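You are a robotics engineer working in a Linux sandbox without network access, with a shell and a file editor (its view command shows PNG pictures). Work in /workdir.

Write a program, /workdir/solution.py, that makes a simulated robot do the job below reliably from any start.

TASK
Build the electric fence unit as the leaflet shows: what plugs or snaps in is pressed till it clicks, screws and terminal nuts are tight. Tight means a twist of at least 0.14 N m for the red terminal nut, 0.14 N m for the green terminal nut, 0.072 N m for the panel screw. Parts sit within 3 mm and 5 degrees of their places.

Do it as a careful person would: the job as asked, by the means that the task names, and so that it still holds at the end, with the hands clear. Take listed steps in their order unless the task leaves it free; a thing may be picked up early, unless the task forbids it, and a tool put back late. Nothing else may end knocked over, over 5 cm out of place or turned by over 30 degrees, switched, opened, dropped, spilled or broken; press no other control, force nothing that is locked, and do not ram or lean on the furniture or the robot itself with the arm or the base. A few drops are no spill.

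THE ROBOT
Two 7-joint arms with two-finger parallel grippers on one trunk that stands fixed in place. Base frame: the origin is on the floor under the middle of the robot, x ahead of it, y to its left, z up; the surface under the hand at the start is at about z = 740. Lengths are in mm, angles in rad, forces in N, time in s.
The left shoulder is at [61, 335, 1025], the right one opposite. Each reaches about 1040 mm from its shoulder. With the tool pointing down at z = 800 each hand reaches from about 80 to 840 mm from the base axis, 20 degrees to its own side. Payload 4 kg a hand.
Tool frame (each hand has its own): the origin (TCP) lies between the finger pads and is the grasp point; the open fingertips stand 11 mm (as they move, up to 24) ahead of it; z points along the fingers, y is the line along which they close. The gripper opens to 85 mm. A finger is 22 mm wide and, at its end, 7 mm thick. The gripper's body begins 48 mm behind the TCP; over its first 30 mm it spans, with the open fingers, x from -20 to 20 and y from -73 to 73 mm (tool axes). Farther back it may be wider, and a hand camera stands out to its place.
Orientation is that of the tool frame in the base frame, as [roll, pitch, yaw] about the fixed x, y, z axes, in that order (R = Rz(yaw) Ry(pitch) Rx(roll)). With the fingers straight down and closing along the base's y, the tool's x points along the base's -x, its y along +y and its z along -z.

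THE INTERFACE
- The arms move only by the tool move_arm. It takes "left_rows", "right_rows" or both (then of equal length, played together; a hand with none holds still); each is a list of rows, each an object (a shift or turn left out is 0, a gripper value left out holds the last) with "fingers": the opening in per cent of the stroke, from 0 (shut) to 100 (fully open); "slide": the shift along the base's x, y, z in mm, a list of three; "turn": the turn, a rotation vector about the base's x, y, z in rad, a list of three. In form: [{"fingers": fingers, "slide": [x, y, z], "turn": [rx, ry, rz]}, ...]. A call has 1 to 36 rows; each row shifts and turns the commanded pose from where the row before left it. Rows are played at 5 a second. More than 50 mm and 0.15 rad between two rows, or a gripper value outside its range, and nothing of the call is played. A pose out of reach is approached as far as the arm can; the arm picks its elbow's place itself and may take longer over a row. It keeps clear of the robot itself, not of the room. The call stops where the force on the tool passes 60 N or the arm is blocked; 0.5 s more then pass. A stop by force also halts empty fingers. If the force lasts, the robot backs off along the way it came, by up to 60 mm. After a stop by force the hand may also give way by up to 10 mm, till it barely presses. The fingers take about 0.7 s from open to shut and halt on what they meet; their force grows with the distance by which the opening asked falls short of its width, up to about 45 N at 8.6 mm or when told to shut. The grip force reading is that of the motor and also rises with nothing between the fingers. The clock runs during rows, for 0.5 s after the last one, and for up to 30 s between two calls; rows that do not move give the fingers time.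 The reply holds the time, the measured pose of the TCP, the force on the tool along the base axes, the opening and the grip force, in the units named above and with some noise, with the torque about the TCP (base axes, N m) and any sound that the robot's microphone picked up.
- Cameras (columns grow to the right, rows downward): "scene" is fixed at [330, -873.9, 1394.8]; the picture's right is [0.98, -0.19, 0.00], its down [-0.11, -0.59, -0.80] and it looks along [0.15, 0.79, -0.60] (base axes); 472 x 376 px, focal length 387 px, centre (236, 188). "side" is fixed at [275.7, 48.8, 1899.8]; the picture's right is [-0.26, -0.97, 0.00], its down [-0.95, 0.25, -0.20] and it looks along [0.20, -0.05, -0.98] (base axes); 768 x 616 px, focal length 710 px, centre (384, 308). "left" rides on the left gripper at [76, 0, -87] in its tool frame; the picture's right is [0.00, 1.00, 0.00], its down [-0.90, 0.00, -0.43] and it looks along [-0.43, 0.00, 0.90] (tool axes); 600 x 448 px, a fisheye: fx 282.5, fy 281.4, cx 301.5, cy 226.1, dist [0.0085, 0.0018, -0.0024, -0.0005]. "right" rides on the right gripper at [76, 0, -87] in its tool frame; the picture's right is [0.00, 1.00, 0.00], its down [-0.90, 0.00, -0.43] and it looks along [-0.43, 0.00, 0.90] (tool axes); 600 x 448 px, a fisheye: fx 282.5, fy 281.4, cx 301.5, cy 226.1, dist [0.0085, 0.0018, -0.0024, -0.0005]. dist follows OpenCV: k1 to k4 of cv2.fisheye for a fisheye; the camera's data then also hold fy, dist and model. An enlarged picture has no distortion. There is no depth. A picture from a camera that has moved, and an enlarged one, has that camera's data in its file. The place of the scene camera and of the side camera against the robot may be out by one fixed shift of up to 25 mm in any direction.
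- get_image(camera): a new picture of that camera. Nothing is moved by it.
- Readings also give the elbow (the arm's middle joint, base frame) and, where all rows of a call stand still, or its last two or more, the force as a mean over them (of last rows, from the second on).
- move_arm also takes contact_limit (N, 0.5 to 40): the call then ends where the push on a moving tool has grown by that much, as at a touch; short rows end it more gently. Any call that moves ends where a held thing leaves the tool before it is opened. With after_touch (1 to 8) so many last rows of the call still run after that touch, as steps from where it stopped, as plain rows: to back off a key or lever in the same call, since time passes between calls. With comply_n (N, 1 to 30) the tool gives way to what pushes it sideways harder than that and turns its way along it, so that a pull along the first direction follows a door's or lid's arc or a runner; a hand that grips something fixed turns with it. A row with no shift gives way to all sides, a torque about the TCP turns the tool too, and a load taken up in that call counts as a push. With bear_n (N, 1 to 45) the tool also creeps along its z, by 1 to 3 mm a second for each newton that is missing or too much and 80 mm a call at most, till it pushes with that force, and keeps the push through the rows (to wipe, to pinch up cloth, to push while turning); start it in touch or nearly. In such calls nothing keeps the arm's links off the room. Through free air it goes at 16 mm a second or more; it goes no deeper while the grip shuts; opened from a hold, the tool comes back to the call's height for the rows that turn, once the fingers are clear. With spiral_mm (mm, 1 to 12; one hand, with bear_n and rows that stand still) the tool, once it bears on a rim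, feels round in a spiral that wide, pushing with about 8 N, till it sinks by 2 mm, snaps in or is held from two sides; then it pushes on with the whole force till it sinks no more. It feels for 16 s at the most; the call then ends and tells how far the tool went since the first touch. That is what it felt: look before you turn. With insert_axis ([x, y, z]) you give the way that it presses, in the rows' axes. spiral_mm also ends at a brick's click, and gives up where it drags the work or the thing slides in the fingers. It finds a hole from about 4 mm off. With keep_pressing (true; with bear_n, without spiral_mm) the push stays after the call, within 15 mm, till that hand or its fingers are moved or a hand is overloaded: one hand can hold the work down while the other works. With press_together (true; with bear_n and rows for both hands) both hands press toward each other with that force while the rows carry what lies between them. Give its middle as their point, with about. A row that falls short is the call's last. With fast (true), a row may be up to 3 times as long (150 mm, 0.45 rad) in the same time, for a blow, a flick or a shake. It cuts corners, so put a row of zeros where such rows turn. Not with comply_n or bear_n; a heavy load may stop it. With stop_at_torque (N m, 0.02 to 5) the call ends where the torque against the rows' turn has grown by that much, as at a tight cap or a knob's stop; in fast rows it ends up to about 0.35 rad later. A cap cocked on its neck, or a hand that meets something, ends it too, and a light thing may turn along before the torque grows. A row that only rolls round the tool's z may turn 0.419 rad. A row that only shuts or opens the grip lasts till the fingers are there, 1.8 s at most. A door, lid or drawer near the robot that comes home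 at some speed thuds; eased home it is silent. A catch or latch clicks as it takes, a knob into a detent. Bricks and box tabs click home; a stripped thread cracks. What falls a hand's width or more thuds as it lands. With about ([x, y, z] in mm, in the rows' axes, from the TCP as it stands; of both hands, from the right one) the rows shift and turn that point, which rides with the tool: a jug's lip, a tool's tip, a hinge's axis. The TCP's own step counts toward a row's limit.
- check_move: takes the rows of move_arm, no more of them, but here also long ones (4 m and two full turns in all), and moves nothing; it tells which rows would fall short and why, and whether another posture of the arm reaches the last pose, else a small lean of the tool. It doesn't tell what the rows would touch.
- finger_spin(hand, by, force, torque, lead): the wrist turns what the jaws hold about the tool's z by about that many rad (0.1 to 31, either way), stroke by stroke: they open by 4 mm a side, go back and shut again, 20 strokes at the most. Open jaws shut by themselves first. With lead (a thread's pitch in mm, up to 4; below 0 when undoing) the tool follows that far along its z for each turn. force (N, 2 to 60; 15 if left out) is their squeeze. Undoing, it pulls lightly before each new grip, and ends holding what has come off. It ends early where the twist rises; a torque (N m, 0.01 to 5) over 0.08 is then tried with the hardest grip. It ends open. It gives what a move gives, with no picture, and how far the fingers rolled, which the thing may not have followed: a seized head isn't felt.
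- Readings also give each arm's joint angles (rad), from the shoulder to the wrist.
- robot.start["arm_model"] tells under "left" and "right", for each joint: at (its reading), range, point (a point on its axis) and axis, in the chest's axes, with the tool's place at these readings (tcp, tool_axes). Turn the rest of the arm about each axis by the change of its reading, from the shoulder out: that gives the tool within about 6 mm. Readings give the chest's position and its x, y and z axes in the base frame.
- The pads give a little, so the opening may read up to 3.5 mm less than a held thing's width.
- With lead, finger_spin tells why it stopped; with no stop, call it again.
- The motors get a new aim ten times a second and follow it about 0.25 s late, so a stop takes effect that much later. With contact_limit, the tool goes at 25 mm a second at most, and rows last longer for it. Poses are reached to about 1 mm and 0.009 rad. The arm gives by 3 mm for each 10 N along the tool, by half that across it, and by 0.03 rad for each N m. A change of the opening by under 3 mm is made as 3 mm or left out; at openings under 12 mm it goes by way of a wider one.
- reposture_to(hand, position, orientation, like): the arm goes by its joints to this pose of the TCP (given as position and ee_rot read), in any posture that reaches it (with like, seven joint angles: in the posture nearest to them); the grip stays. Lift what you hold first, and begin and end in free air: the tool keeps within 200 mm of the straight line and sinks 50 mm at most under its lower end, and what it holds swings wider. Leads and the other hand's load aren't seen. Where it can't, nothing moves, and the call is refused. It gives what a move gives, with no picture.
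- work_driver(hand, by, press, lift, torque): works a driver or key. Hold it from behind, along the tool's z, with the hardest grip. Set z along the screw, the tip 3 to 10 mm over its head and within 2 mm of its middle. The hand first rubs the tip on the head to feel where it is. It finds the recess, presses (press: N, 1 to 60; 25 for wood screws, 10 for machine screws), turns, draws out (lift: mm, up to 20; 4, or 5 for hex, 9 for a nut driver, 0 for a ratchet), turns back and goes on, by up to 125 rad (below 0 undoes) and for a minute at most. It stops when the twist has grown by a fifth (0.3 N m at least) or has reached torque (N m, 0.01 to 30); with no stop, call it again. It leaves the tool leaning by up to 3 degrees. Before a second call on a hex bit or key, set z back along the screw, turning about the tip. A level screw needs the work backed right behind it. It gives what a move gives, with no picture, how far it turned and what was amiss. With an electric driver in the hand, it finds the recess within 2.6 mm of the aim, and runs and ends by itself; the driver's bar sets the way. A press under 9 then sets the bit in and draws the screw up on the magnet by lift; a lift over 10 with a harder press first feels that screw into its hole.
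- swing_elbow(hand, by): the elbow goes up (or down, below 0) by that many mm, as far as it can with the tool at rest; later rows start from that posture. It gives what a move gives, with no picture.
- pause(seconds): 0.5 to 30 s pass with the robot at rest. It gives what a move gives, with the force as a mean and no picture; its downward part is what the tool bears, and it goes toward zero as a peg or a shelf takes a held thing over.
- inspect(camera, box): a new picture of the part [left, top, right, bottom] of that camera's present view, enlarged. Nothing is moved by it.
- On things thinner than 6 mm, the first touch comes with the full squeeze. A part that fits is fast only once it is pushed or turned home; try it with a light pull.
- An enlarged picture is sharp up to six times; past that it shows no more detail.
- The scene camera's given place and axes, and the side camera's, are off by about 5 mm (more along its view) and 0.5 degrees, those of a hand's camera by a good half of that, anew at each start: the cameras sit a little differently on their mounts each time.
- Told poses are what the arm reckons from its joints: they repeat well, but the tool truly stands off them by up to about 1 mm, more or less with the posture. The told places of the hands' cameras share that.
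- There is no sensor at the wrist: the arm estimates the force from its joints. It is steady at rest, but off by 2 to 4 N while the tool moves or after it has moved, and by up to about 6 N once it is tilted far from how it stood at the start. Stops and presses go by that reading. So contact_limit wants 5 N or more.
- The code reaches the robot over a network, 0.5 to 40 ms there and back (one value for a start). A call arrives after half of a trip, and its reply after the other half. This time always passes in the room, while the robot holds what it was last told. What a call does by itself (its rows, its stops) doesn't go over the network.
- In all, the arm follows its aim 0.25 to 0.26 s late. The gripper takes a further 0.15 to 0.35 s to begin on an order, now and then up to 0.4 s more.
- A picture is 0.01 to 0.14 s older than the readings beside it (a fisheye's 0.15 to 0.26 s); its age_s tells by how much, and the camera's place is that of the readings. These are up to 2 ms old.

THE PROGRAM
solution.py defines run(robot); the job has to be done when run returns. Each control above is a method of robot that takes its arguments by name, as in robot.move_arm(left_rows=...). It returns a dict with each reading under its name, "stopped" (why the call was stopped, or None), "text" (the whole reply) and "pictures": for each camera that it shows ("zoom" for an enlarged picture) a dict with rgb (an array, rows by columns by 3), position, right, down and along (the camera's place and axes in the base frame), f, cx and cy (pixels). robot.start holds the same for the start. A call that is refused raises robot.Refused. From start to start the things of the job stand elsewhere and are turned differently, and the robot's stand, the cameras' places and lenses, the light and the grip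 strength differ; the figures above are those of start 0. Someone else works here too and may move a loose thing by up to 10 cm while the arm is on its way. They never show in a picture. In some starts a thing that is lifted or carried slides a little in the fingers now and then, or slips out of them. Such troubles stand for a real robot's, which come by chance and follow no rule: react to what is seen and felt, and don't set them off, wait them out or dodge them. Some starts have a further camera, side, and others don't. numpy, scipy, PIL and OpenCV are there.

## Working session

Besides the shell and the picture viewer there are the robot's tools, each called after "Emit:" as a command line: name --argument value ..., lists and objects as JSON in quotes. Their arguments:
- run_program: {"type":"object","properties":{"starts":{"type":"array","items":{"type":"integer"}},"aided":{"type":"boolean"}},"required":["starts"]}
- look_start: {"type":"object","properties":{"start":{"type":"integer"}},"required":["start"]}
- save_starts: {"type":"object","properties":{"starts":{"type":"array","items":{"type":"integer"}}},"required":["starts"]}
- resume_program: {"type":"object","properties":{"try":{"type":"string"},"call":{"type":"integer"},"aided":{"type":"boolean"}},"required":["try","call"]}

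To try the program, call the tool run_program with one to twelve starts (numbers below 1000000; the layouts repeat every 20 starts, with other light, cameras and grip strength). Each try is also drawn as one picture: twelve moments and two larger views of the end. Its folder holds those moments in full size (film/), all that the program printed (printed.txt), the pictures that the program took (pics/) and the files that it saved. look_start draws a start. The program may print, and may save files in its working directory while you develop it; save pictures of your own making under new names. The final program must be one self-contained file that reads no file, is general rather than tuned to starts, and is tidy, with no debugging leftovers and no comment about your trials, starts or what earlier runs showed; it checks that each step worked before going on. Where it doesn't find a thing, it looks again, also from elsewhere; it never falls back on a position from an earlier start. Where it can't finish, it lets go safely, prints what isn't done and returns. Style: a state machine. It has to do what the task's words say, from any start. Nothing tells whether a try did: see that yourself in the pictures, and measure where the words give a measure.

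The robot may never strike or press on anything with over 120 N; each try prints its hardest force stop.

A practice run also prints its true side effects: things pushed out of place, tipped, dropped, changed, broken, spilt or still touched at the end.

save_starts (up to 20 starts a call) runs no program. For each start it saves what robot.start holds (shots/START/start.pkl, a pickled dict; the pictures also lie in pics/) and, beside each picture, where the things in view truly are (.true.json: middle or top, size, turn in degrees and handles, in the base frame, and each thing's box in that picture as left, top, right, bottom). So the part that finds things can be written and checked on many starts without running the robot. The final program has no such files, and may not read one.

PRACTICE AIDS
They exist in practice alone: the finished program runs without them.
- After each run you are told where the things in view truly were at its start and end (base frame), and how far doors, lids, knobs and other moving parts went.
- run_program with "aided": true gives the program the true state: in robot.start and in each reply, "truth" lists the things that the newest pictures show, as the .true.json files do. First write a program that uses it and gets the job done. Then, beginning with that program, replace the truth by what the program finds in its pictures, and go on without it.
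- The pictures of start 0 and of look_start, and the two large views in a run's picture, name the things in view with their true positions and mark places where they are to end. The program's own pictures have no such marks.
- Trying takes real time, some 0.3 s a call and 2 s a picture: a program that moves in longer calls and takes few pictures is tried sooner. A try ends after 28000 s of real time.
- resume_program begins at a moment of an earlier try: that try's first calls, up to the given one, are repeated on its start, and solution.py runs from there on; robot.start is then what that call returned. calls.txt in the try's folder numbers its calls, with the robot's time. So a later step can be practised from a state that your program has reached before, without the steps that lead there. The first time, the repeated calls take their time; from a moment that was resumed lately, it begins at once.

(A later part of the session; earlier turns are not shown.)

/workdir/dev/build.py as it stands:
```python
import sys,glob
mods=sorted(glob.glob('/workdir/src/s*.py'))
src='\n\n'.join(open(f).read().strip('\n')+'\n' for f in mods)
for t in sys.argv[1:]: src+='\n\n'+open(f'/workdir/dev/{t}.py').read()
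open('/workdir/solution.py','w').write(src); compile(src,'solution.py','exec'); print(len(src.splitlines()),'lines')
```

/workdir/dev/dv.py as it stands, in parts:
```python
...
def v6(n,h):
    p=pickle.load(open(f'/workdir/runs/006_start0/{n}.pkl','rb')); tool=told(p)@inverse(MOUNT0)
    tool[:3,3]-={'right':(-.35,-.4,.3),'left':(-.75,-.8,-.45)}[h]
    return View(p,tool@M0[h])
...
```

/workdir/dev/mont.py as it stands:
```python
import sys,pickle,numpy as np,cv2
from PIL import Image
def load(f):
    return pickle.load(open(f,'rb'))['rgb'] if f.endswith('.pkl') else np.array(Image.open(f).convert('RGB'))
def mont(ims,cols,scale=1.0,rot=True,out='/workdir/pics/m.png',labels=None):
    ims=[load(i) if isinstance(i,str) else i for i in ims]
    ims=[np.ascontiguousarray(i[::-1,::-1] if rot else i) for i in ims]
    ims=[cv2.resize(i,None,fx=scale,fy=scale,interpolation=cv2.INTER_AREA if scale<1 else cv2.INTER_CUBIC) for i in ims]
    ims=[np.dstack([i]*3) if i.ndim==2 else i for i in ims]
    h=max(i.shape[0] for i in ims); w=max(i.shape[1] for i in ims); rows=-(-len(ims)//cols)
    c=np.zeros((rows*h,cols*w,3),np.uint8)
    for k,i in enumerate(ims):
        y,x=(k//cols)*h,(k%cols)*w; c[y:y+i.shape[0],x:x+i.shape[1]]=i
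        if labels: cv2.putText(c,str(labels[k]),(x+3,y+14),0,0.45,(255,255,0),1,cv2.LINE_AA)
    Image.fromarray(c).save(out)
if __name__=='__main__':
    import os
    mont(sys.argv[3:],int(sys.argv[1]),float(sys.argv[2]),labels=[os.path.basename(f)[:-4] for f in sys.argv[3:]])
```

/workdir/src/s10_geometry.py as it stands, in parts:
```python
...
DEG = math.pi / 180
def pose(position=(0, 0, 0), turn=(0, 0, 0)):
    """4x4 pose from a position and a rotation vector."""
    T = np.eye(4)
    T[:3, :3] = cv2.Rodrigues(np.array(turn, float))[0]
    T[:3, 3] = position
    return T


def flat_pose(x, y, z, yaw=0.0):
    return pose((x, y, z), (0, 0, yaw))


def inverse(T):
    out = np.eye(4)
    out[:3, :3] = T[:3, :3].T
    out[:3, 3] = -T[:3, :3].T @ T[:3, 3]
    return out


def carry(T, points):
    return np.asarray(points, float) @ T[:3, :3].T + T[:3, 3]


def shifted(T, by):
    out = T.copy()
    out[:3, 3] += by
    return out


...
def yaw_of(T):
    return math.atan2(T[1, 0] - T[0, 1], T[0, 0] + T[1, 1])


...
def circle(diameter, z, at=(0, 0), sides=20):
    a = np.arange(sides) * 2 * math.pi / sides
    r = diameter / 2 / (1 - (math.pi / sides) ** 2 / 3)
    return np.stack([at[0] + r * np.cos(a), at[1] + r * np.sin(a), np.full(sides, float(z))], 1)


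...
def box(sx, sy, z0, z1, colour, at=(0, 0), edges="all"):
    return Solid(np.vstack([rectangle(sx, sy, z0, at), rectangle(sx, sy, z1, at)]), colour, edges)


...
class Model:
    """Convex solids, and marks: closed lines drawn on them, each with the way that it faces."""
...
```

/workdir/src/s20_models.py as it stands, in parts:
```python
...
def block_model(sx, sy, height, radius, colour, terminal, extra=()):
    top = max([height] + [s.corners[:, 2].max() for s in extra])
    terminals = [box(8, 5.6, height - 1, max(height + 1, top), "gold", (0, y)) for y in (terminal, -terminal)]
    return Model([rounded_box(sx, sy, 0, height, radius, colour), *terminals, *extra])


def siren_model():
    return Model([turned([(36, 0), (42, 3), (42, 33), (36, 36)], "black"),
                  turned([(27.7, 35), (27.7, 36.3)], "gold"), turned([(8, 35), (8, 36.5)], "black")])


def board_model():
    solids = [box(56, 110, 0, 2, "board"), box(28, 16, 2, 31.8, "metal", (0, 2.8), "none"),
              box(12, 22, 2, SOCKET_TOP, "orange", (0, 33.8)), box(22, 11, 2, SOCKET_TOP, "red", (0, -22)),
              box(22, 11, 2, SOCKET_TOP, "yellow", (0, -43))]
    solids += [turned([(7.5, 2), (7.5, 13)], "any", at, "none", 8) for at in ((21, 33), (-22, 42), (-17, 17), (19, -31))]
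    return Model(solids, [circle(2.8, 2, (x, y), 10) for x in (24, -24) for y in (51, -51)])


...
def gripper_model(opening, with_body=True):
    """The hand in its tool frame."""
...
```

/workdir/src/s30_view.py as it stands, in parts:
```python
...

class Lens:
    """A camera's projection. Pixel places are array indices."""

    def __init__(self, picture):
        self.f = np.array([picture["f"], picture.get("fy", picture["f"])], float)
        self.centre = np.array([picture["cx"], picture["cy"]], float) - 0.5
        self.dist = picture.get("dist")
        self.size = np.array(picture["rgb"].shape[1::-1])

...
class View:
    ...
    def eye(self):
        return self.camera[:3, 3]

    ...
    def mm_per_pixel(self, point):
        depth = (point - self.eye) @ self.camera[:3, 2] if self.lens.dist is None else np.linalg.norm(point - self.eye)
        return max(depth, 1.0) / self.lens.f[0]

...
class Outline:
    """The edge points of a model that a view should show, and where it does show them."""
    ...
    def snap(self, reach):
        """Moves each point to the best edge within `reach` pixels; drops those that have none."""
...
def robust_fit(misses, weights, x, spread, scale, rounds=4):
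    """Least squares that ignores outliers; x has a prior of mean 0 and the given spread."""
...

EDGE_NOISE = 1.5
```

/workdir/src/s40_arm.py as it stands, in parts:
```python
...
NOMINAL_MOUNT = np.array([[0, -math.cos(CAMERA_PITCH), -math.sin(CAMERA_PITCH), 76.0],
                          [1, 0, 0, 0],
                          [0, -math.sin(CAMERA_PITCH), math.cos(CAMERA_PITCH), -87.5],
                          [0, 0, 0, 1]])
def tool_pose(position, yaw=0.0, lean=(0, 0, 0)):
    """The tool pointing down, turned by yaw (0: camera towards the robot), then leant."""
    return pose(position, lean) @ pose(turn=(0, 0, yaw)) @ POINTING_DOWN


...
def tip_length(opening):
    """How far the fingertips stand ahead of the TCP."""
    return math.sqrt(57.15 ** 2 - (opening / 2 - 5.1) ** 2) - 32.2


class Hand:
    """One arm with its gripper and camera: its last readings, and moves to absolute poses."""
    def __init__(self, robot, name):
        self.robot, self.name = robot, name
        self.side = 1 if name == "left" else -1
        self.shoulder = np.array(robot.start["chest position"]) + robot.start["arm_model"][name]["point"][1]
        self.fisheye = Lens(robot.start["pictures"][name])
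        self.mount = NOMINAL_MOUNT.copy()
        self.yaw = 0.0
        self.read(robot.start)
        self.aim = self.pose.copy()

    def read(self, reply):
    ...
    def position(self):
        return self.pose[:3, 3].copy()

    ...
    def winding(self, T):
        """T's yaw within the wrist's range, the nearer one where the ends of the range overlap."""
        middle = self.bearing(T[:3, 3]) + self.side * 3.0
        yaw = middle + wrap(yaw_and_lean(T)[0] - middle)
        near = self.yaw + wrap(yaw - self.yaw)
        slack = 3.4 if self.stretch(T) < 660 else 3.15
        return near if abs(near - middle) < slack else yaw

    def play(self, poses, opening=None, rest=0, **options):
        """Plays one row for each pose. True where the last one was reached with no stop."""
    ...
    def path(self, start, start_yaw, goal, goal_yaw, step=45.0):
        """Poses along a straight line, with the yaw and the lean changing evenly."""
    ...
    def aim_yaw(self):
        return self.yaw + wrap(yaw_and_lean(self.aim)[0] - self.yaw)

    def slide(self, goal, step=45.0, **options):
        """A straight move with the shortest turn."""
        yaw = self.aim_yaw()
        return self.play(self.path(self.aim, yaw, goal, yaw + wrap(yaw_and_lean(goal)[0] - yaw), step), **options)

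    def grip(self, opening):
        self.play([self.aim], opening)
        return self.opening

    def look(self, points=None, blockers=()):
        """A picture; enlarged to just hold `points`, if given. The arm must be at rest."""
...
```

View /workdir/pics/m.png

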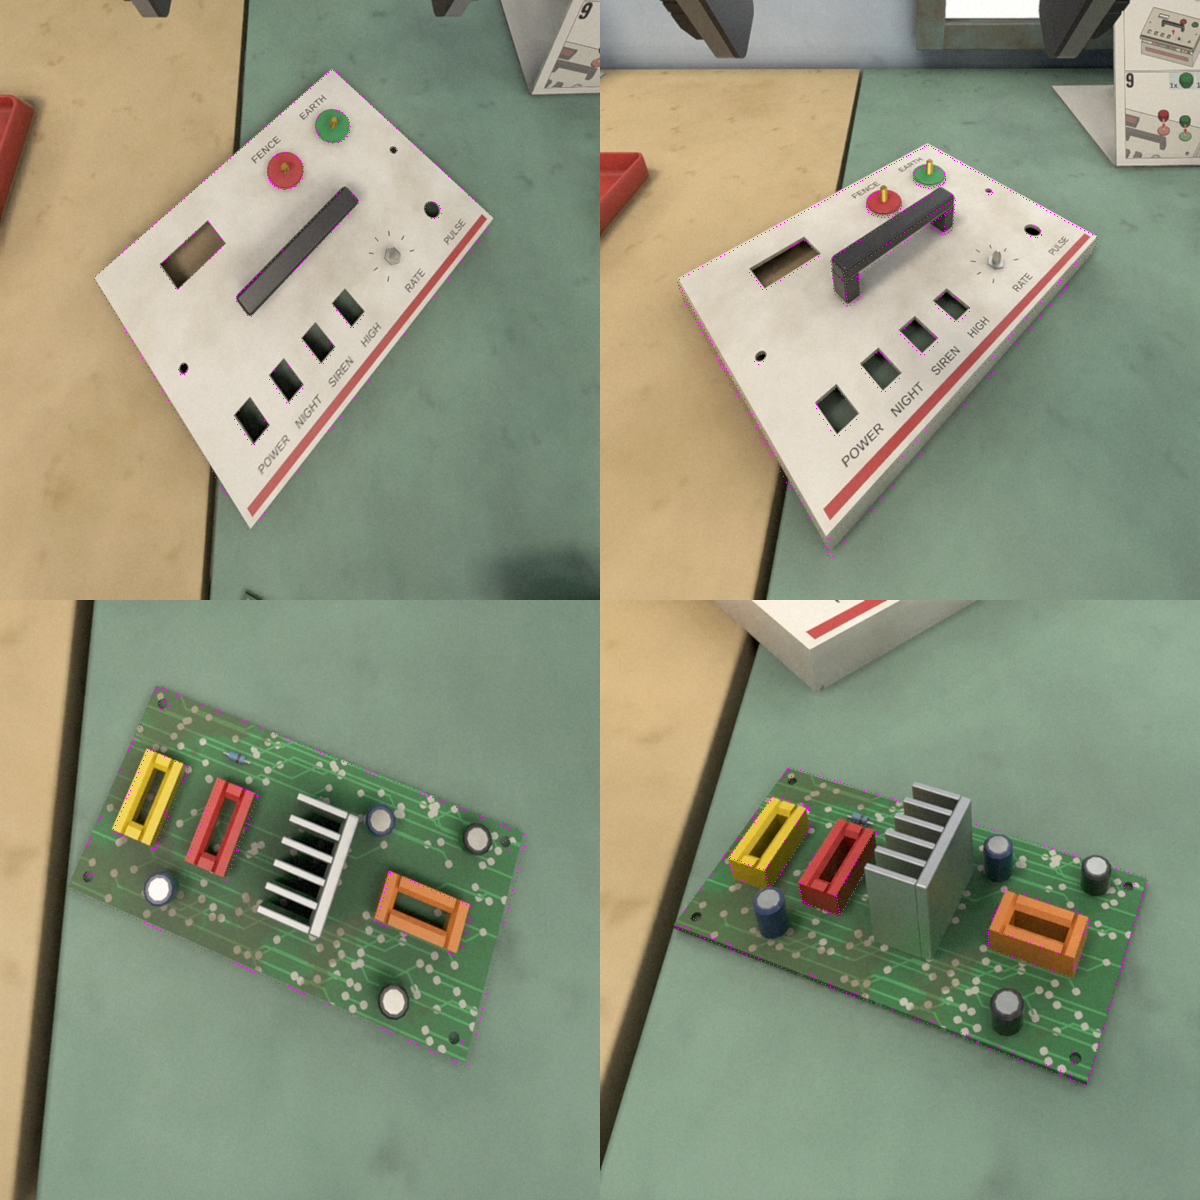

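```bash
cd /workdir; python3 - <<'EOF'
s=open('src/s30_view.py').read()
s=s.replace('''

EDGE_NOISE = 1.5''','')
s=s.replace('''class Lens:''','''EDGE_NOISE = 1.5


class Lens:''',1)
s+='''

def fit_pose(views, model, T, spread, reach_mm=4.0):
    """Moves a model to the edges in the views. `spread` is how far it may shift and turn in its own
    frame. Gives the pose, and the share of the model's visible edges that is found there."""
    x = np.zeros(6)

    def at(x):
        return T @ pose(model.middle + x[:3], x[3:]) @ pose(-model.middle)

    scale = min(v.mm_per_pixel(carry(T, model.middle)) for v in views)
    reach = max(reach_mm / scale, 3.0)
    while True:
        outlines = [Outline(v, model, at(x)).snap(round(reach)) for v in views]
        weights = np.concatenate([o.weights for o in outlines])
        if len(weights) < 8:
            return T, 0.0

        def misses(x):
            return np.concatenate([o.misses(at(x)) for o in outlines])

        x = robust_fit(misses, weights, x, spread, max(reach / 2, 1), 3)
        if reach <= 2:
            return at(x), (np.abs(misses(x)) < max(1.2, 0.3 / scale)).sum() / sum(o.expected for o in outlines)
        reach = max(0.6 * reach, 2)
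'''
open('src/s30_view.py','w').write(s)
EOF
cat > dev/xl.py <<'EOF'
import pickle,re
def _mount(pos,rv):
    M=pose(turn=np.array(rv)/1000)@NOMINAL_MOUNT; M[:3,3]=pos; return M
M0={'right':_mount((75.7,0.8,-88.2),(-2.97,1.84,1.56)),'left':_mount((75.6,0,-87.9),(-1.8,1.7,1.7))}
np.set_printoptions(precision=2,suppress=True,linewidth=200)
def go(h,T,**k):
    return h.play(h.path(h.aim,h.aim_yaw(),T,h.winding(T)),**k)
def save(v,name,items):
    pickle.dump((v.rgb.astype(np.uint8),vars(v.lens),v.camera,v.tool,[T for m,T in items]),open(name+'.pk','wb'))
    im=(255*(v.rgb/255.)**0.8).astype(np.uint8)
    for m,T in items:
        for u in np.round(Outline(v,m,T,4).uv).astype(int): im[u[1],u[0]]=(255,0,255)
    cv2.imwrite(name+'.png',im[:,:,::-1])
def say(h,tag,r=None):
    r=r or h.reply
    keys={k:v for k,v in r.items() if not k.startswith(('left_','right_','chest','pictures','text','truth'))}
    print(' ',tag,h.position-(0,0,740),'F',h.force,'M',h.moment,'w',h.opening,keys)
def setup(robot):
    L,R=Hand(robot,'left'),Hand(robot,'right'); L.mount,R.mount=M0['left'],M0['right']; return L,R
def corners(m,T,g=6): return carry(T,np.array(list(itertools.product(*zip(m.low-g,m.high+g)))))
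def pick(h,n,m,P,yaw,w,zt,sp=(4,4,.5,0,0,.1),at=(0,0),open_by=14,lean=(0,0,0)):
    def G(P): return P@tool_pose((*at,0),yaw,lean)@pose((0,0,-tip_length(w)))@np.eye(4) if False else shifted(P@tool_pose((*at,0),yaw,lean)@pose((0,0,-tip_length(w))),(0,0,zt))
    T=G(P); go(h,shifted(h.aim,(0,0,max(0,940-h.position[2])))); U=shifted(T,(0,0,940-T[2,3])); go(h,U,opening=85)
    h.slide(shifted(T,(0,0,70)),rest=2)
    v=h.look(corners(m,P),[(gripper_model(h.opening,False),h.pose)]); P2,q=fit_pose([v],m,P,sp); save(v,n+'_a',[(m,P2)])
    print(n,'seen',(inverse(P)@P2)[:3,3],round(yaw_of(inverse(P)@P2)/DEG,1),round(q,2))
    T=G(P2); h.slide(shifted(T,(0,0,35)),step=12,opening=w+open_by); h.slide(T,step=8,contact_limit=10); h.grip(0); say(h,'grip')
    return inverse(T)@P2
def in_hand(h,n,m,held,sp=(1.5,1.5,1.5,.03,.03,.03)):
    v=h.look(corners(m,h.pose@held,3),[(gripper_model(h.opening,False),h.pose)]); P,q=fit_pose([v],m,v.tool@held,sp,2); save(v,n+'_b',[(m,P)])
    d=inverse(v.tool@held)@P; print('  in hand',d[:3,3],Rotation.from_matrix(d[:3,:3]).as_rotvec()/DEG,round(q,2)); return inverse(v.tool)@P
EOF
cat > dev/x2.py <<'EOF'
H=flat_pose(590,-50,740)
def fit(h,n,m,held,seat,above=95):
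    S=H@seat; T=S@inverse(held)
    h.slide(shifted(h.aim,(0,0,T[2,3]+above+20-h.position[2])),step=30); go(h,shifted(T,(0,0,above)),rest=2)
    held=in_hand(h,n,m,held)
    v=h.look(None,[(gripper_model(h.opening,True),h.pose),(m,h.pose@held)][1:]+[(gripper_model(h.opening,False),h.pose)]); H2,q=fit_pose([v],HOUSING,H,(2,2,.5,0,0,.01),3); save(v,n+'_c',[(HOUSING,H2)])
    print('  housing',H2[:3,3],round(yaw_of(H2)/DEG,2),round(q,2))
    T=H2@seat@inverse(held); print('  goal',T[:3,3]-(0,0,740))
    h.slide(shifted(T,(0,0,25)),step=15,rest=1); say(h,'over'); h.slide(shifted(T,(0,0,-5)),step=4,contact_limit=6); say(h,'touch')
    return T
def press(h,f,rows=8,**k):
    h.play([],rest=rows,bear_n=f,**k); say(h,f'bear {f}')
def leave(h,w):
    h.grip(w); h.slide(shifted(h.aim,(0,0,130)),step=30)
def run(robot):
    L,R=setup(robot)
    go(L,tool_pose((400,450,1050)))
    m=block_model(43.5,50,51.6,2.7,'wine',17,[box(44.4,18,0,53,'black')])
    held=pick(R,'trafo',m,flat_pose(665,-491,740,74*DEG),-math.pi/2,44.4,35); fit(R,'trafo',m,held,flat_pose(40,-72,FLOOR))
    print(R.reply['text']); press(R,10); print(R.reply['text']); press(R,28); print(R.reply['text']); leave(R,52)
    m=block_model(30,54,47,3.3,'blue',18)
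    held=pick(R,'cap',m,flat_pose(723,9,740,-43*DEG),math.pi/2,30,33,open_by=8); fit(R,'cap',m,held,flat_pose(40,-5,FLOOR,math.pi))
    press(R,10); press(R,28); leave(R,38)
    m=siren_model()
    held=pick(R,'siren',m,flat_pose(413,-490,740,0),0,42,25,sp=(4,4,.5,0,0,0)); fit(R,'siren',m,held,flat_pose(-41.5,-68,FLOOR,-30*DEG))
    print(R.reply['text']); R.grip(47); say(R,'open'); R.slide(shifted(R.aim,(0,0,30)),step=15); R.grip(0)
    T=tool_pose(carry(H,(-41.5,-68,FLOOR+36+tip_length(0))),-30*DEG); R.slide(shifted(T,(0,0,15)),step=15); R.slide(shifted(T,(0,0,-5)),step=4,contact_limit=6); say(R,'touch'); press(R,10); press(R,28)
    R.slide(shifted(R.aim,(0,0,140))); go(R,tool_pose((400,-450,1050)))
    m=block_model(38,70,53,4.3,'green',24.2)
    held=pick(L,'bat',m,flat_pose(439,191,740,5*DEG),math.pi/2,38,35); fit(L,'bat',m,held,flat_pose(40,64.5,FLOOR))
    press(L,10); press(L,28); leave(L,46)
    m=board_model()
    held=pick(L,'board',m,flat_pose(419,337,740,159*DEG),math.pi/2,28,19,at=(0,2.8)); fit(L,'board',m,held,flat_pose(-40,34.5,BOARD_SEAT))
    press(L,10); press(L,28); leave(L,36)
    go(L,tool_pose((600,-20,900),0),opening=85,rest=3); v=L.look(corners(HOUSING,H)); save(v,'end',[(m,H@flat_pose(-40,34.5,BOARD_SEAT))])
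EOF
python3 dev/build.py xl x2
```

```text
656 lines
```

Emit:
run_program --starts '[0]'

```text
start 0: the program ran to its end; ended at 167 s after 94 calls; force stops 0; side effects: none; picture: runs/010_start0/film.png
truly, at the start (base frame, mm): battery pack middle [439.0, 191.0, 767.0], turned 95.0 degrees; pulse capacitor middle [723.0, 9.0, 764.0], turned 47.0 degrees; pulse transformer middle [665.0, -491.0, 766.0], turned -16.0 degrees; round siren middle [413.0, -490.0, 758.0], turned -80.0 degrees; control board middle [418.0, 337.0, 756.0], turned 69.0 degrees; fence unit panel middle [648.0, 346.0, 766.0], turned -47.0 degrees; plug-in relay middle [474.0, -225.0, 754.0], turned -34.0 degrees; red fuse middle [415.0, -275.0, 759.0], turned -90.0 degrees; yellow fuse middle [415.0, -315.0, 759.0], turned -90.0 degrees; panel screw middle [594.0, -470.0, 748.0], turned -163.0 degrees; rocker switch middle [619.0, -423.0, 752.0], turned 12.0 degrees; rocker switch middle [606.0, -368.0, 752.0], turned -163.0 degrees; rocker switch middle [462.0, -178.0, 752.0], turned -90.0 degrees; rocker switch middle [463.0, -418.0, 752.0], turned 128.0 degrees; voltage display middle [365.0, -282.0, 750.0], turned 102.0 degrees; pulse lamp middle [573.0, -222.0, 752.0], turned 73.0 degrees
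truly, at the end (base frame, mm): battery pack middle [631.0, 16.0, 785.0], turned 91.0 degrees; pulse capacitor middle [723.0, 9.0, 764.0], turned 47.0 degrees; pulse transformer middle [631.0, -122.0, 776.0], turned -90.0 degrees; round siren middle [554.0, -120.0, 775.0], turned -111.0 degrees; control board middle [551.0, -16.0, 784.0], turned -90.0 degrees; fence unit panel middle [648.0, 346.0, 766.0], turned -47.0 degrees; plug-in relay middle [474.0, -225.0, 754.0], turned -34.0 degrees; red fuse middle [415.0, -275.0, 759.0], turned -90.0 degrees; yellow fuse middle [415.0, -315.0, 759.0], turned -90.0 degrees; panel screw middle [513.0, -205.0, 748.0], turned 155.0 degrees; rocker switch middle [619.0, -423.0, 752.0], turned 12.0 degrees; rocker switch middle [606.0, -368.0, 752.0], turned -163.0 degrees; rocker switch middle [462.0, -178.0, 752.0], turned -90.0 degrees; rocker switch middle [463.0, -418.0, 752.0], turned 128.0 degrees; voltage display middle [365.0, -282.0, 750.0], turned 102.0 degrees; pulse lamp middle [573.0, -222.0, 752.0], turned 73.0 degrees
[-0.57  0.28 -0.29] 0.77
  housing [590.91 -50.05 740.26] 0.0 1.0
  goal [630.75  14.45  68.53]
  over [630.8  14.9  93.8] F [-1.9 -0.8 -4.9] M [ 0.1  -0.29  0.03] w 38.0 {'stopped': None, 'time': 122.8, "left joints allow a turn about the tool's z of": [2.443, -4.363]}
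  touch [630.8  15.   80.8] F [-0.5 -0.6 -2.9] M [ 0.09 -0.08  0.18] w 38.0 {'stopped': "stopped in row 6 (left hand): the force on the tool changed by as much as was asked; the commanded pose now lies on the row's line, as far along as the tool got", 'time': 124.5, "left joints allow a turn about the tool's z of": [2.443, -4.363], 'stopped in row 6 (left hand)': "the force on the tool changed by as much as was asked; the commanded pose now lies on the row's line, as far along as the tool got"}
  bear 10 [631.8  14.4  80.3] F [-1.8  1.3  6.5] M [-0.14  0.15  0.15] w 38.0 {'stopped': None, 'time': 126.6, "left joints allow a turn about the tool's z of": [2.443, -4.363]}
  bear 28 [632.2  14.3  79.9] F [-8.5  5.6 25.5] M [-0.11  0.43  0.1 ] w 38.0 {'stopped': None, 'time': 128.8, "left joints allow a turn about the tool's z of": [2.443, -4.363]}
board seen [ 1.17 -0.09 -0.35] 0.2 0.92
  grip [417.5 335.3  42.4] F [-0.6 -0.3 -1.8] M [ 0.09 -0.16  0.14] w 28.0 {'stopped': None, 'time': 144.6, "left joints allow a turn about the tool's z of": [5.411, -2.967]}
  in hand [-0.06  1.04  0.28] [-0.04 -0.02 -0.  ] 0.9
  housing [590.64 -49.72 740.2 ] 0.06 0.98
  goal [550.68 -13.53  69.17]
  over [552.1 -13.7  94.6] F [-0.4 -0.9 -2.8] M [ 0.07 -0.17  0.1 ] w 28.0 {'stopped': None, 'time': 153.1, "left joints allow a turn about the tool's z of": [2.618, -4.538]}
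  touch [551.2 -13.5  70.4] F [-0.8 -0.6 -1.1] M [ 0.18 -0.13  0.17] w 28.0 {'stopped': "stopped in row 8 (left hand): the force on the tool changed by as much as was asked; the commanded pose now lies on the row's line, as far along as the tool got", 'time': 155.4, "left joints allow a turn about the tool's z of": [2.618, -4.538], 'stopped in row 8 (left hand)': "the force on the tool changed by as much as was asked; the commanded pose now lies on the row's line, as far along as the tool got"}
  bear 10 [551.4 -13.7  70.3] F [-5.4  2.5  8.9] M [ 0.23 -0.08  0.31] w 28.0 {'stopped': None, 'time': 157.5, "left joints allow a turn about the tool's z of": [2.618, -4.538]}
  bear 28 [551.4 -13.8  70.3] F [-10.6   7.2  27.3] M [0.32 0.14 0.3 ] w 28.0 {'stopped': None, 'time': 159.7, "left joints allow a turn about the tool's z of": [2.793, -4.538]}
```

```bash
cd /workdir; cut -c1-330 runs/010_start0/printed.txt | sed -e 's/, .left joints allow.*//; s/, .right joints allow.*//' -e "s/the force on the tool changed.*//" | grep -v "^\(left\|right\|chest\)"; cd runs/010_start0; python3 ../../dev/mont.py 4 0.55 trafo_a.png trafo_b.png trafo_c.png cap_a.png siren_a.png siren_b.png siren_c.png bat_b.png board_a.png board_b.png board_c.png end.png
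```

```text
trafo seen [0.52 0.58 0.57] -0.2 0.85
  grip [ 664.7 -490.7   57.8] F [-0.6  0.1 -0.1] M [0.05 0.12 0.23] w 44.0 {'stopped': None, 'time': 12.0
  in hand [ 0.16  0.24 -0.17] [ 0.35 -0.21  0.12] 0.92
  housing [589.67 -49.59 739.92] 0.04 1.0
  goal [ 629.77 -121.45   68.42]
  over [ 629.7 -122.2   93.4] F [-0.8  0.7 -5.8] M [-0.01 -0.2   0.32] w 44.0 {'stopped': None, 'time': 18.5
  touch [ 629.5 -122.5   68. ] F [-0.4 -0.3 -5. ] M [ 0.01 -0.2   0.38] w 44.0 {'stopped': "stopped in row 8 (right hand): 
time: 20.9
stopped in row 8 (right hand): 
  bear 10 [ 630.  -122.6   67.8] F [-2.  -2.   5.7] M [ 0.27 -0.08  0.39] w 44.0 {'stopped': None, 'time': 23.0
time: 23.0
  bear 28 [ 630.4 -122.1   67.9] F [-7.5 -5.  22.6] M [0.23 0.17 0.41] w 44.0 {'stopped': None, 'time': 25.1
time: 25.1
cap seen [ 0.49 -0.92  1.12] -0.3 0.92
  grip [712.6  -3.  102.4] F [-1.8  0.1 -0.1] M [ 0.09 -0.19  0.13] w 0.0 {'stopped': None, 'time': 43.3
  in hand [0.17 0.5  0.8 ] [-0.82  1.07 -0.02] 0.03
  housing [589.89 -50.05 739.97] -0.0 1.0
  goal [631.11 -53.75  67.22]
  over [632.6 -54.8  92.3] F [-0.1  0.4  0.2] M [0.12 0.03 0.37] w 0.0 {'stopped': None, 'time': 53.8
  touch [632.4 -54.4  62.7] F [0.4 0.  0.8] M [ 0.07 -0.03  0.35] w 0.0 {'stopped': None, 'time': 56.0
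  bear 10 [633.1 -54.1  48.9] F [-3.9 -1.5  9.1] M [ 0.39 -0.63  0.3 ] w 0.0 {'stopped': None, 'time': 58.1
  bear 28 [634.5 -53.   46. ] F [-11.8  -4.   27.3] M [ 0.64 -1.64  0.23] w 0.0 {'stopped': None, 'time': 60.2
siren seen [ 0.07 -0.66 -1.76] -0.0 0.85
  grip [ 414.3 -491.6   45.7] F [ 0.1  0.8 -0.2] M [0.09 0.15 0.07] w 41.2 {'stopped': None, 'time': 77.6
  in hand [-1.03  0.03  0.52] [ 0.25 -0.01  0.33] 0.91
  housing [590.4  -49.72 739.98] 0.02 1.0
  goal [ 549.9  -118.1    58.15]
  over [ 550.4 -117.7   81.2] F [ 0.1 -0.6 -0.3] M [ 0.23 -0.09  0.26] w 41.2 {'stopped': None, 'time': 91.0
  touch [ 550.1 -117.4   69.5] F [-0.4  0.2 -0.1] M [0.14 0.05 0.29] w 41.2 {'stopped': "stopped in row 6 (right hand): 
time: 92.7
stopped in row 6 (right hand): 
  open [ 550.1 -117.4   69.5] F [-0.4  0.2 -0.2] M [0.18 0.04 0.27] w 46.8 {'stopped': None, 'time': 94.3
  touch [ 548.9 -118.    83.7] F [-1.4  0.3  1.9] M [ 0.16 -0.17  0.34] w 0.0 {'stopped': "stopped in row 3 (right hand): 
  bear 10 [ 549.  -118.2   83.5] F [-3.7 -1.1  9.8] M [ 0.13 -0.09  0.31] w 0.0 {'stopped': None, 'time': 100.8
  bear 28 [ 549.1 -118.3   83.3] F [-9.  -4.  27.2] M [0.1  0.1  0.32] w 0.0 {'stopped': None, 'time': 102.9
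bat seen [ 0.56  1.66 -3.92] 0.4 0.81
  grip [438.8 192.7  54.7] F [ 0.5  0.1 -1.6] M [-0.14 -0.02  0.21] w 38.0 {'stopped': None, 'time': 117.1
  in hand [-0.13 -0.57  0.97] [-0.57  0.28 -0.29] 0.77
  housing [590.91 -50.05 740.26] 0.0 1.0
  goal [630.75  14.45  68.53]
  over [630.8  14.9  93.8] F [-1.9 -0.8 -4.9] M [ 0.1  -0.29  0.03] w 38.0 {'stopped': None, 'time': 122.8
  touch [630.8  15.   80.8] F [-0.5 -0.6 -2.9] M [ 0.09 -0.08  0.18] w 38.0 {'stopped': "stopped in row 6 (left hand): 
  bear 10 [631.8  14.4  80.3] F [-1.8  1.3  6.5] M [-0.14  0.15  0.15] w 38.0 {'stopped': None, 'time': 126.6
  bear 28 [632.2  14.3  79.9] F [-8.5  5.6 25.5] M [-0.11  0.43  0.1 ] w 38.0 {'stopped': None, 'time': 128.8
board seen [ 1.17 -0.09 -0.35] 0.2 0.92
  grip [417.5 335.3  42.4] F [-0.6 -0.3 -1.8] M [ 0.09 -0.16  0.14] w 28.0 {'stopped': None, 'time': 144.6
  in hand [-0.06  1.04  0.28] [-0.04 -0.02 -0.  ] 0.9
  housing [590.64 -49.72 740.2 ] 0.06 0.98
  goal [550.68 -13.53  69.17]
  over [552.1 -13.7  94.6] F [-0.4 -0.9 -2.8] M [ 0.07 -0.17  0.1 ] w 28.0 {'stopped': None, 'time': 153.1
  touch [551.2 -13.5  70.4] F [-0.8 -0.6 -1.1] M [ 0.18 -0.13  0.17] w 28.0 {'stopped': "stopped in row 8 (left hand): 
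  bear 10 [551.4 -13.7  70.3] F [-5.4  2.5  8.9] M [ 0.23 -0.08  0.31] w 28.0 {'stopped': None, 'time': 157.5
  bear 28 [551.4 -13.8  70.3] F [-10.6   7.2  27.3] M [0.32 0.14 0.3 ] w 28.0 {'stopped': None, 'time': 159.7
```

View /workdir/pics/m.png

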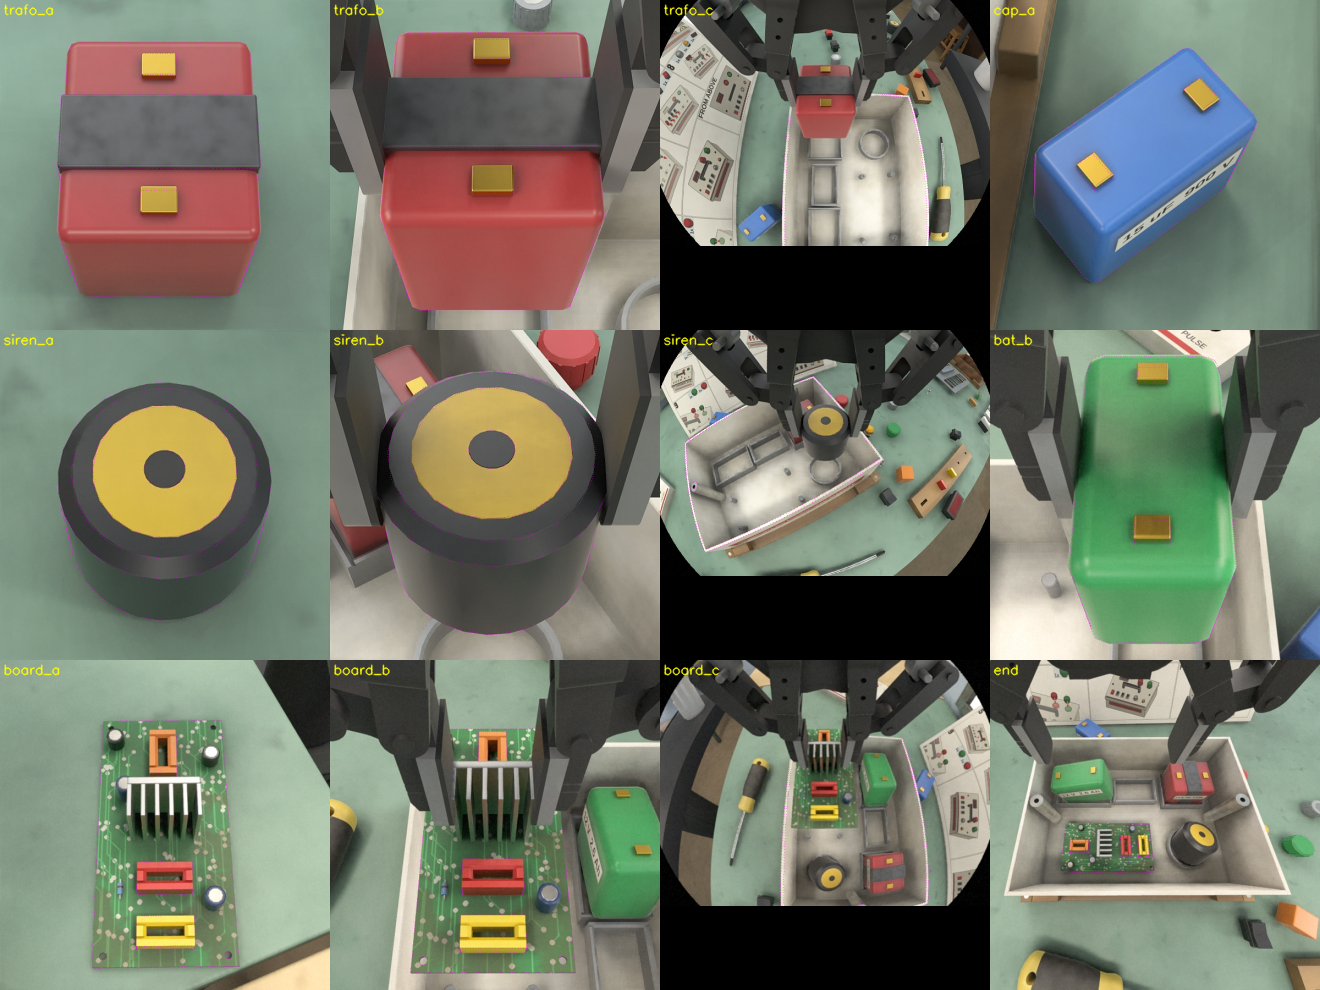

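View /workdir/runs/010_start0/film.png

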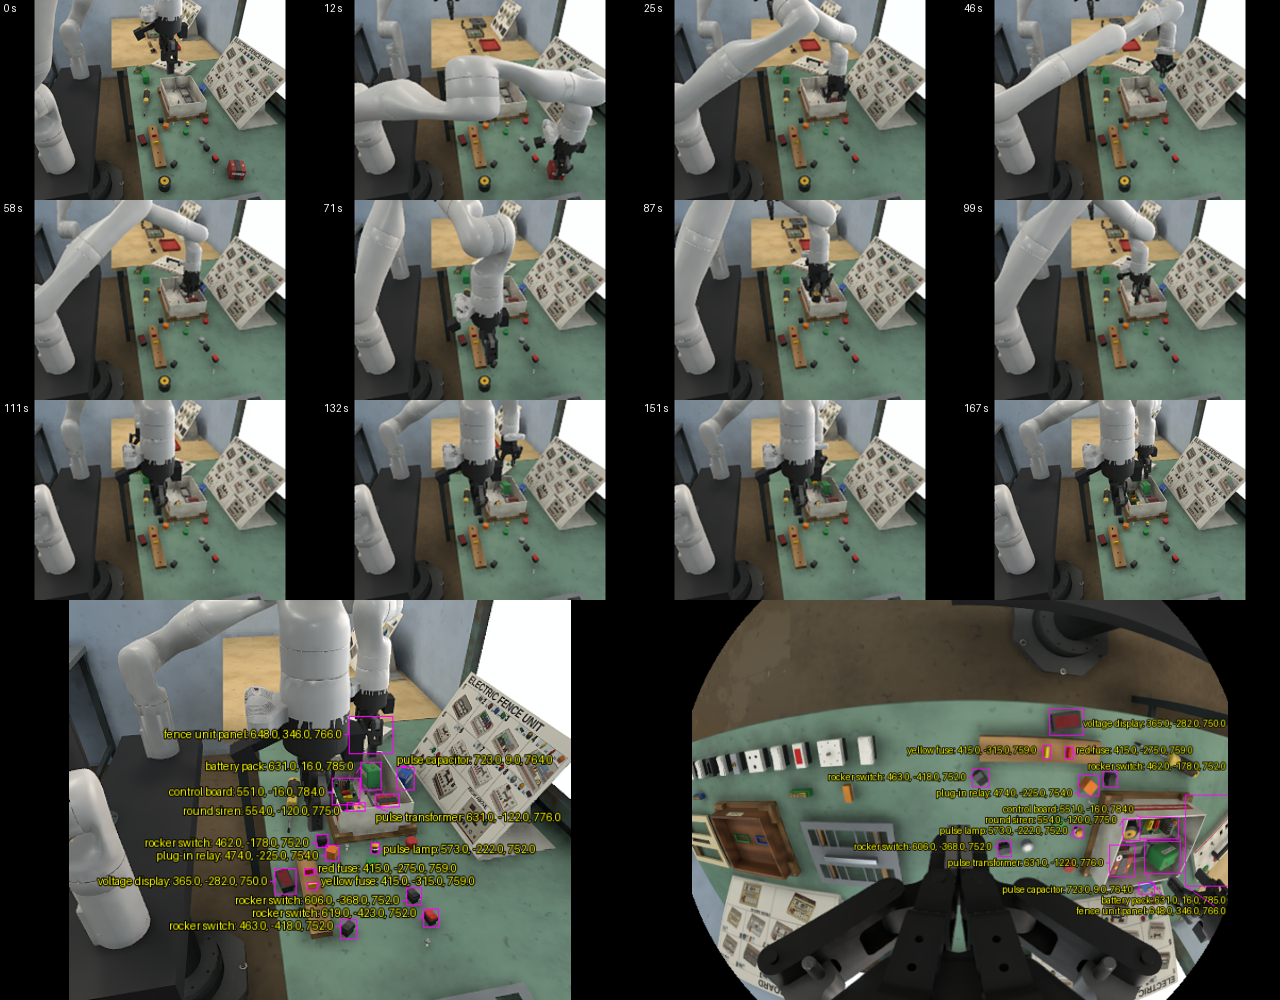

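```bash
cd /workdir; cat runs/010_start0/calls.txt | cut -c1-110 | sed -n '1,14p;40,62p'; cd dev; cat > t2.py <<'EOF'
from dv import *
H=flat_pose(590,-50,740)
ims=[]
for n in ('h0','h1','h2','h3','h4','h5'):
    v=v6(n,'right'); ims.append(v.rgb.astype(np.uint8)); print(n,v.eye-H[:3,3],v.lens.f)
mont(ims[2:],2,1)
EOF
python3 t2.py
```

```text
1 2.7 s move_arm
2 3.4 s move_arm
3 5.6 s move_arm
4 6.9 s move_arm
5 6.9 s inspect
6 8.2 s move_arm
7 10.2 s move_arm
8 12.0 s move_arm
9 13.6 s move_arm
10 16.5 s move_arm
11 16.5 s inspect
12 16.7 s get_image
13 18.5 s move_arm
14 20.9 s move_arm
40 74.0 s move_arm
41 76.0 s move_arm
42 77.6 s move_arm
43 79.1 s move_arm
44 86.9 s move_arm
45 89.0 s move_arm
46 89.0 s inspect
47 89.2 s get_image
48 91.0 s move_arm
49 92.7 s move_arm
50 94.3 s move_arm
51 95.3 s move_arm
52 96.8 s move_arm
53 97.5 s move_arm
54 98.7 s move_arm
55 100.8 s move_arm
56 102.9 s move_arm
57 104.3 s move_arm
58 107.4 s move_arm
59 108.2 s move_arm
60 111.1 s move_arm
61 112.4 s move_arm
62 112.5 s inspect
h0 [  0.34   9.1  350.31] [397.8 397.8]
h1 [ 10.44  24.89 330.41] [1015.1 1015.1]
h2 [ 45.25 -49.3  271.3 ] [756. 756.]
h3 [-44.05  70.8  271.4 ] [756. 756.]
h4 [-45.66 -48.5  271.3 ] [755.6 755.6]
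h5 [-186.26   11.1   292.68] [433.7 433.7]
```

View /workdir/pics/m.png

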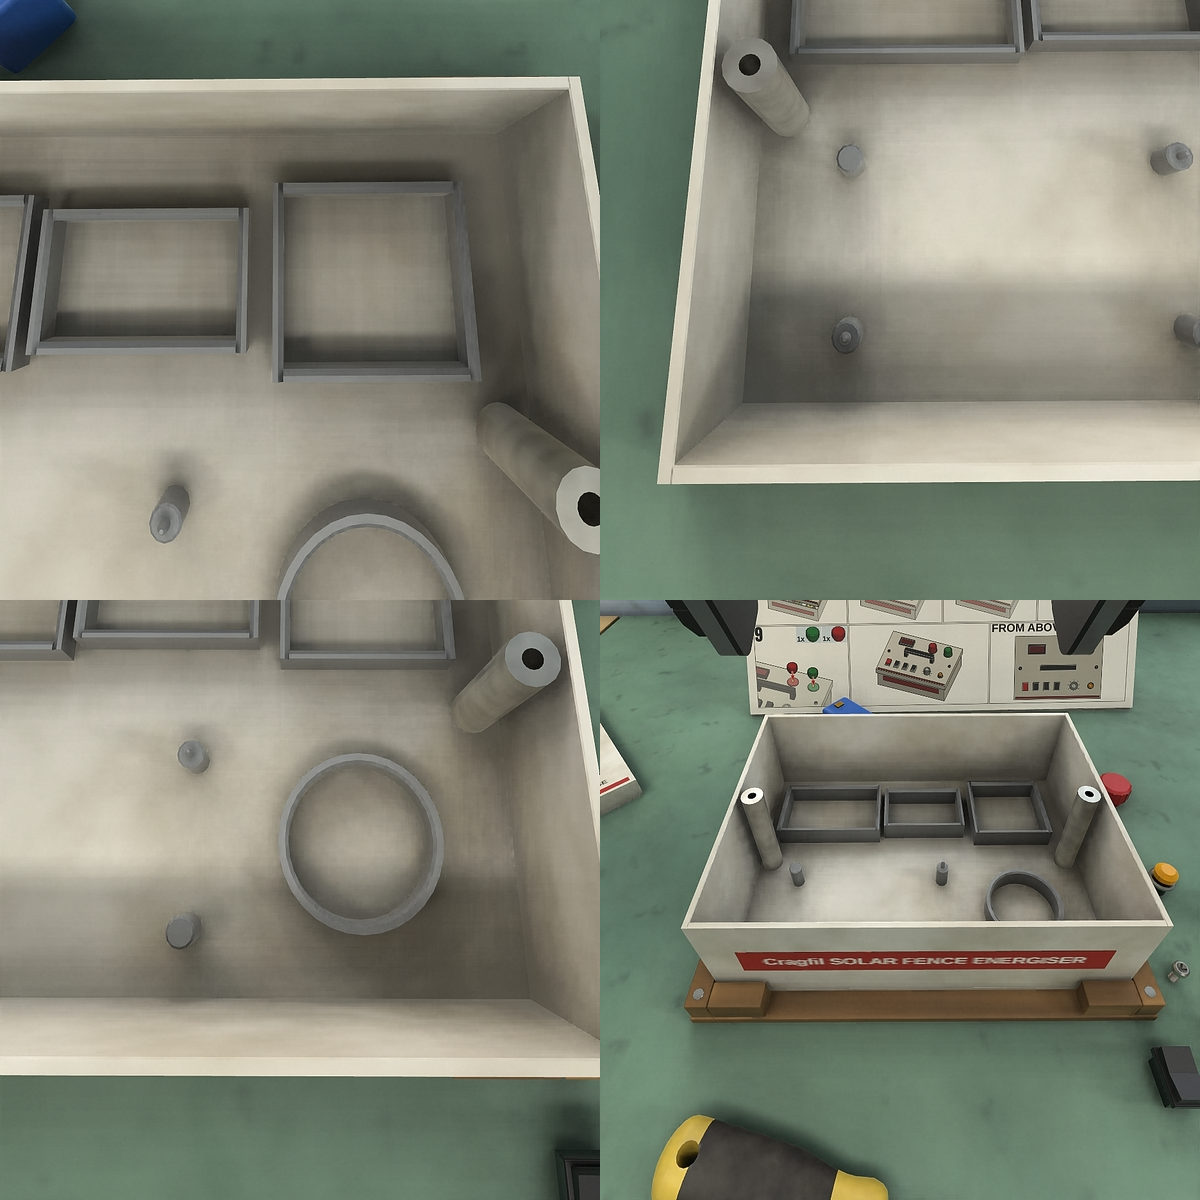

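```bash
cd /workdir; python3 - <<'EOF'
s=open('dev/xl.py').read()
s=s.replace("""keys={k:v for k,v in r.items() if not k.startswith(('left_','right_','chest','pictures','text','truth'))}""",
"""keys={k:(v[:60] if k=='stopped' and v else v) for k,v in r.items() if not k.startswith(('left','right','chest','pictures','text','truth','stopped in')) and v is not None}""")
s+='''
def snap(h,name,pts=None,items=()):
    v=h.look(pts); save(v,name,items); return v
def own(h,r=30,z=25): return carry(h.pose,[(-r,-r,z),(r,r,z),(0,0,z+r),(0,0,z-r)])
'''
open('dev/xl.py','w').write(s)
s=open('src/s40_arm.py').read()
s=s.replace('''self.fisheye = Lens(robot.start["pictures"][name])''','''self.fisheye = Lens(robot.get_image(camera=name)["pictures"][name])''')
open('src/s40_arm.py','w').write(s)
EOF
cat > dev/x3.py <<'EOF'
H=flat_pose(590,-50,740)
def run(robot):
    print(list(robot.start.keys()))
    R=Hand(robot,'right'); R.mount=M0['right']
    ring=Model([box(1,1,0,1,'k')],[circle(47.4,22.5,(-41.5,-68)),circle(42.6,22.5,(-41.5,-68))])
    snap(R,'s0',own(R,35,50),[(ring,H)])
    for k in range(5):
        R.slide(shifted(R.aim,(0,0,-9 if k==0 else -1.2)),step=3,rest=2); say(R,'down')
    snap(R,'s1',own(R,35,40),[(ring,H)])
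    R.play([],rest=5,bear_n=10,spiral_mm=4); say(R,'spiral')
    snap(R,'s2',own(R,35,40),[(ring,H)])
    snap(R,'s3')
EOF
python3 dev/build.py xl x3
```

```text
637 lines
```

Emit:
resume_program --try "010_start0" --call 48

```text
start 0: the program ran to its end; ended at 104 s after 11 calls; force stops 0; side effects: fe siren is still touched; picture: runs/011_start0/film.png
truly, at the start (base frame, mm): battery pack middle [439.0, 191.0, 767.0], turned 95.0 degrees; pulse capacitor middle [723.0, 9.0, 764.0], turned 47.0 degrees; pulse transformer middle [665.0, -491.0, 766.0], turned -16.0 degrees; round siren middle [413.0, -490.0, 758.0], turned -80.0 degrees; control board middle [418.0, 337.0, 756.0], turned 69.0 degrees; fence unit panel middle [648.0, 346.0, 766.0], turned -47.0 degrees; plug-in relay middle [474.0, -225.0, 754.0], turned -34.0 degrees; red fuse middle [415.0, -275.0, 759.0], turned -90.0 degrees; yellow fuse middle [415.0, -315.0, 759.0], turned -90.0 degrees; panel screw middle [594.0, -470.0, 748.0], turned -163.0 degrees; rocker switch middle [619.0, -423.0, 752.0], turned 12.0 degrees; rocker switch middle [606.0, -368.0, 752.0], turned -163.0 degrees; rocker switch middle [462.0, -178.0, 752.0], turned -90.0 degrees; rocker switch middle [463.0, -418.0, 752.0], turned 128.0 degrees; voltage display middle [365.0, -282.0, 750.0], turned 102.0 degrees; pulse lamp middle [573.0, -222.0, 752.0], turned 73.0 degrees
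truly, at the end (base frame, mm): battery pack middle [439.0, 191.0, 767.0], turned 95.0 degrees; pulse capacitor middle [723.0, 9.0, 764.0], turned 47.0 degrees; pulse transformer middle [631.0, -122.0, 776.0], turned -90.0 degrees; round siren middle [552.0, -118.0, 769.0], turned -110.0 degrees; control board middle [418.0, 337.0, 756.0], turned 69.0 degrees; fence unit panel middle [648.0, 346.0, 766.0], turned -47.0 degrees; plug-in relay middle [474.0, -225.0, 754.0], turned -34.0 degrees; red fuse middle [415.0, -275.0, 759.0], turned -90.0 degrees; yellow fuse middle [415.0, -315.0, 759.0], turned -90.0 degrees; panel screw middle [594.0, -470.0, 748.0], turned -163.0 degrees; panel screw middle [513.0, -205.0, 748.0], turned 155.0 degrees; rocker switch middle [619.0, -423.0, 752.0], turned 12.0 degrees; rocker switch middle [606.0, -368.0, 752.0], turned -163.0 degrees; rocker switch middle [462.0, -178.0, 752.0], turned -90.0 degrees; rocker switch middle [463.0, -418.0, 752.0], turned 128.0 degrees; voltage display middle [365.0, -282.0, 750.0], turned 102.0 degrees
['stopped', 'text', 'time', 'left_position', 'left_ee_rot', 'left_force', 'left_moment', 'left_grip_width', 'left_grasp_force', 'left_joint angles', 'left_elbow', 'right_position', 'right_ee_rot', 'right_force', 'right_moment', 'right_grip_width', 'right_grasp_force', 'right_joint angles', 'right_elbow', "right joints allow a turn about the tool's z of", 'chest position', 'chest axes', 'pictures', 'arm_model']
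  down [ 550.1 -117.4   72.7] F [ 0.  -0.3 -0.5] M [0.25 0.12 0.28] w 41.2 {'time': 92.7}
  down [ 550.2 -117.6   71.8] F [-1.3  0.5  0.1] M [ 0.   -0.14  0.45] w 41.2 {'time': 93.8}
  down [ 550.4 -117.4   70.5] F [-0.4  1.1 -0.6] M [ 0.03 -0.03  0.44] w 41.2 {'time': 94.9}
  down [ 550.5 -117.3   69.7] F [-1.1  0.3  0.6] M [ 0.15 -0.15  0.46] w 41.2 {'time': 96.1}
  down [ 550.5 -117.3   69.6] F [-1.5 -0.2  2.9] M [ 0.18 -0.12  0.45] w 41.2 {'time': 97.2}
  spiral [ 553.2 -118.    56.6] F [-1.  -0.1 -0.5] M [ 0.21 -0.11  0.31] w 41.2 {'stopped': 'stopped in row 5 (right hand): it sank and bears again, or i', 'time': 104.2, 'the right tool went since the first touch': [2.8, -0.8, -13.0]}
```

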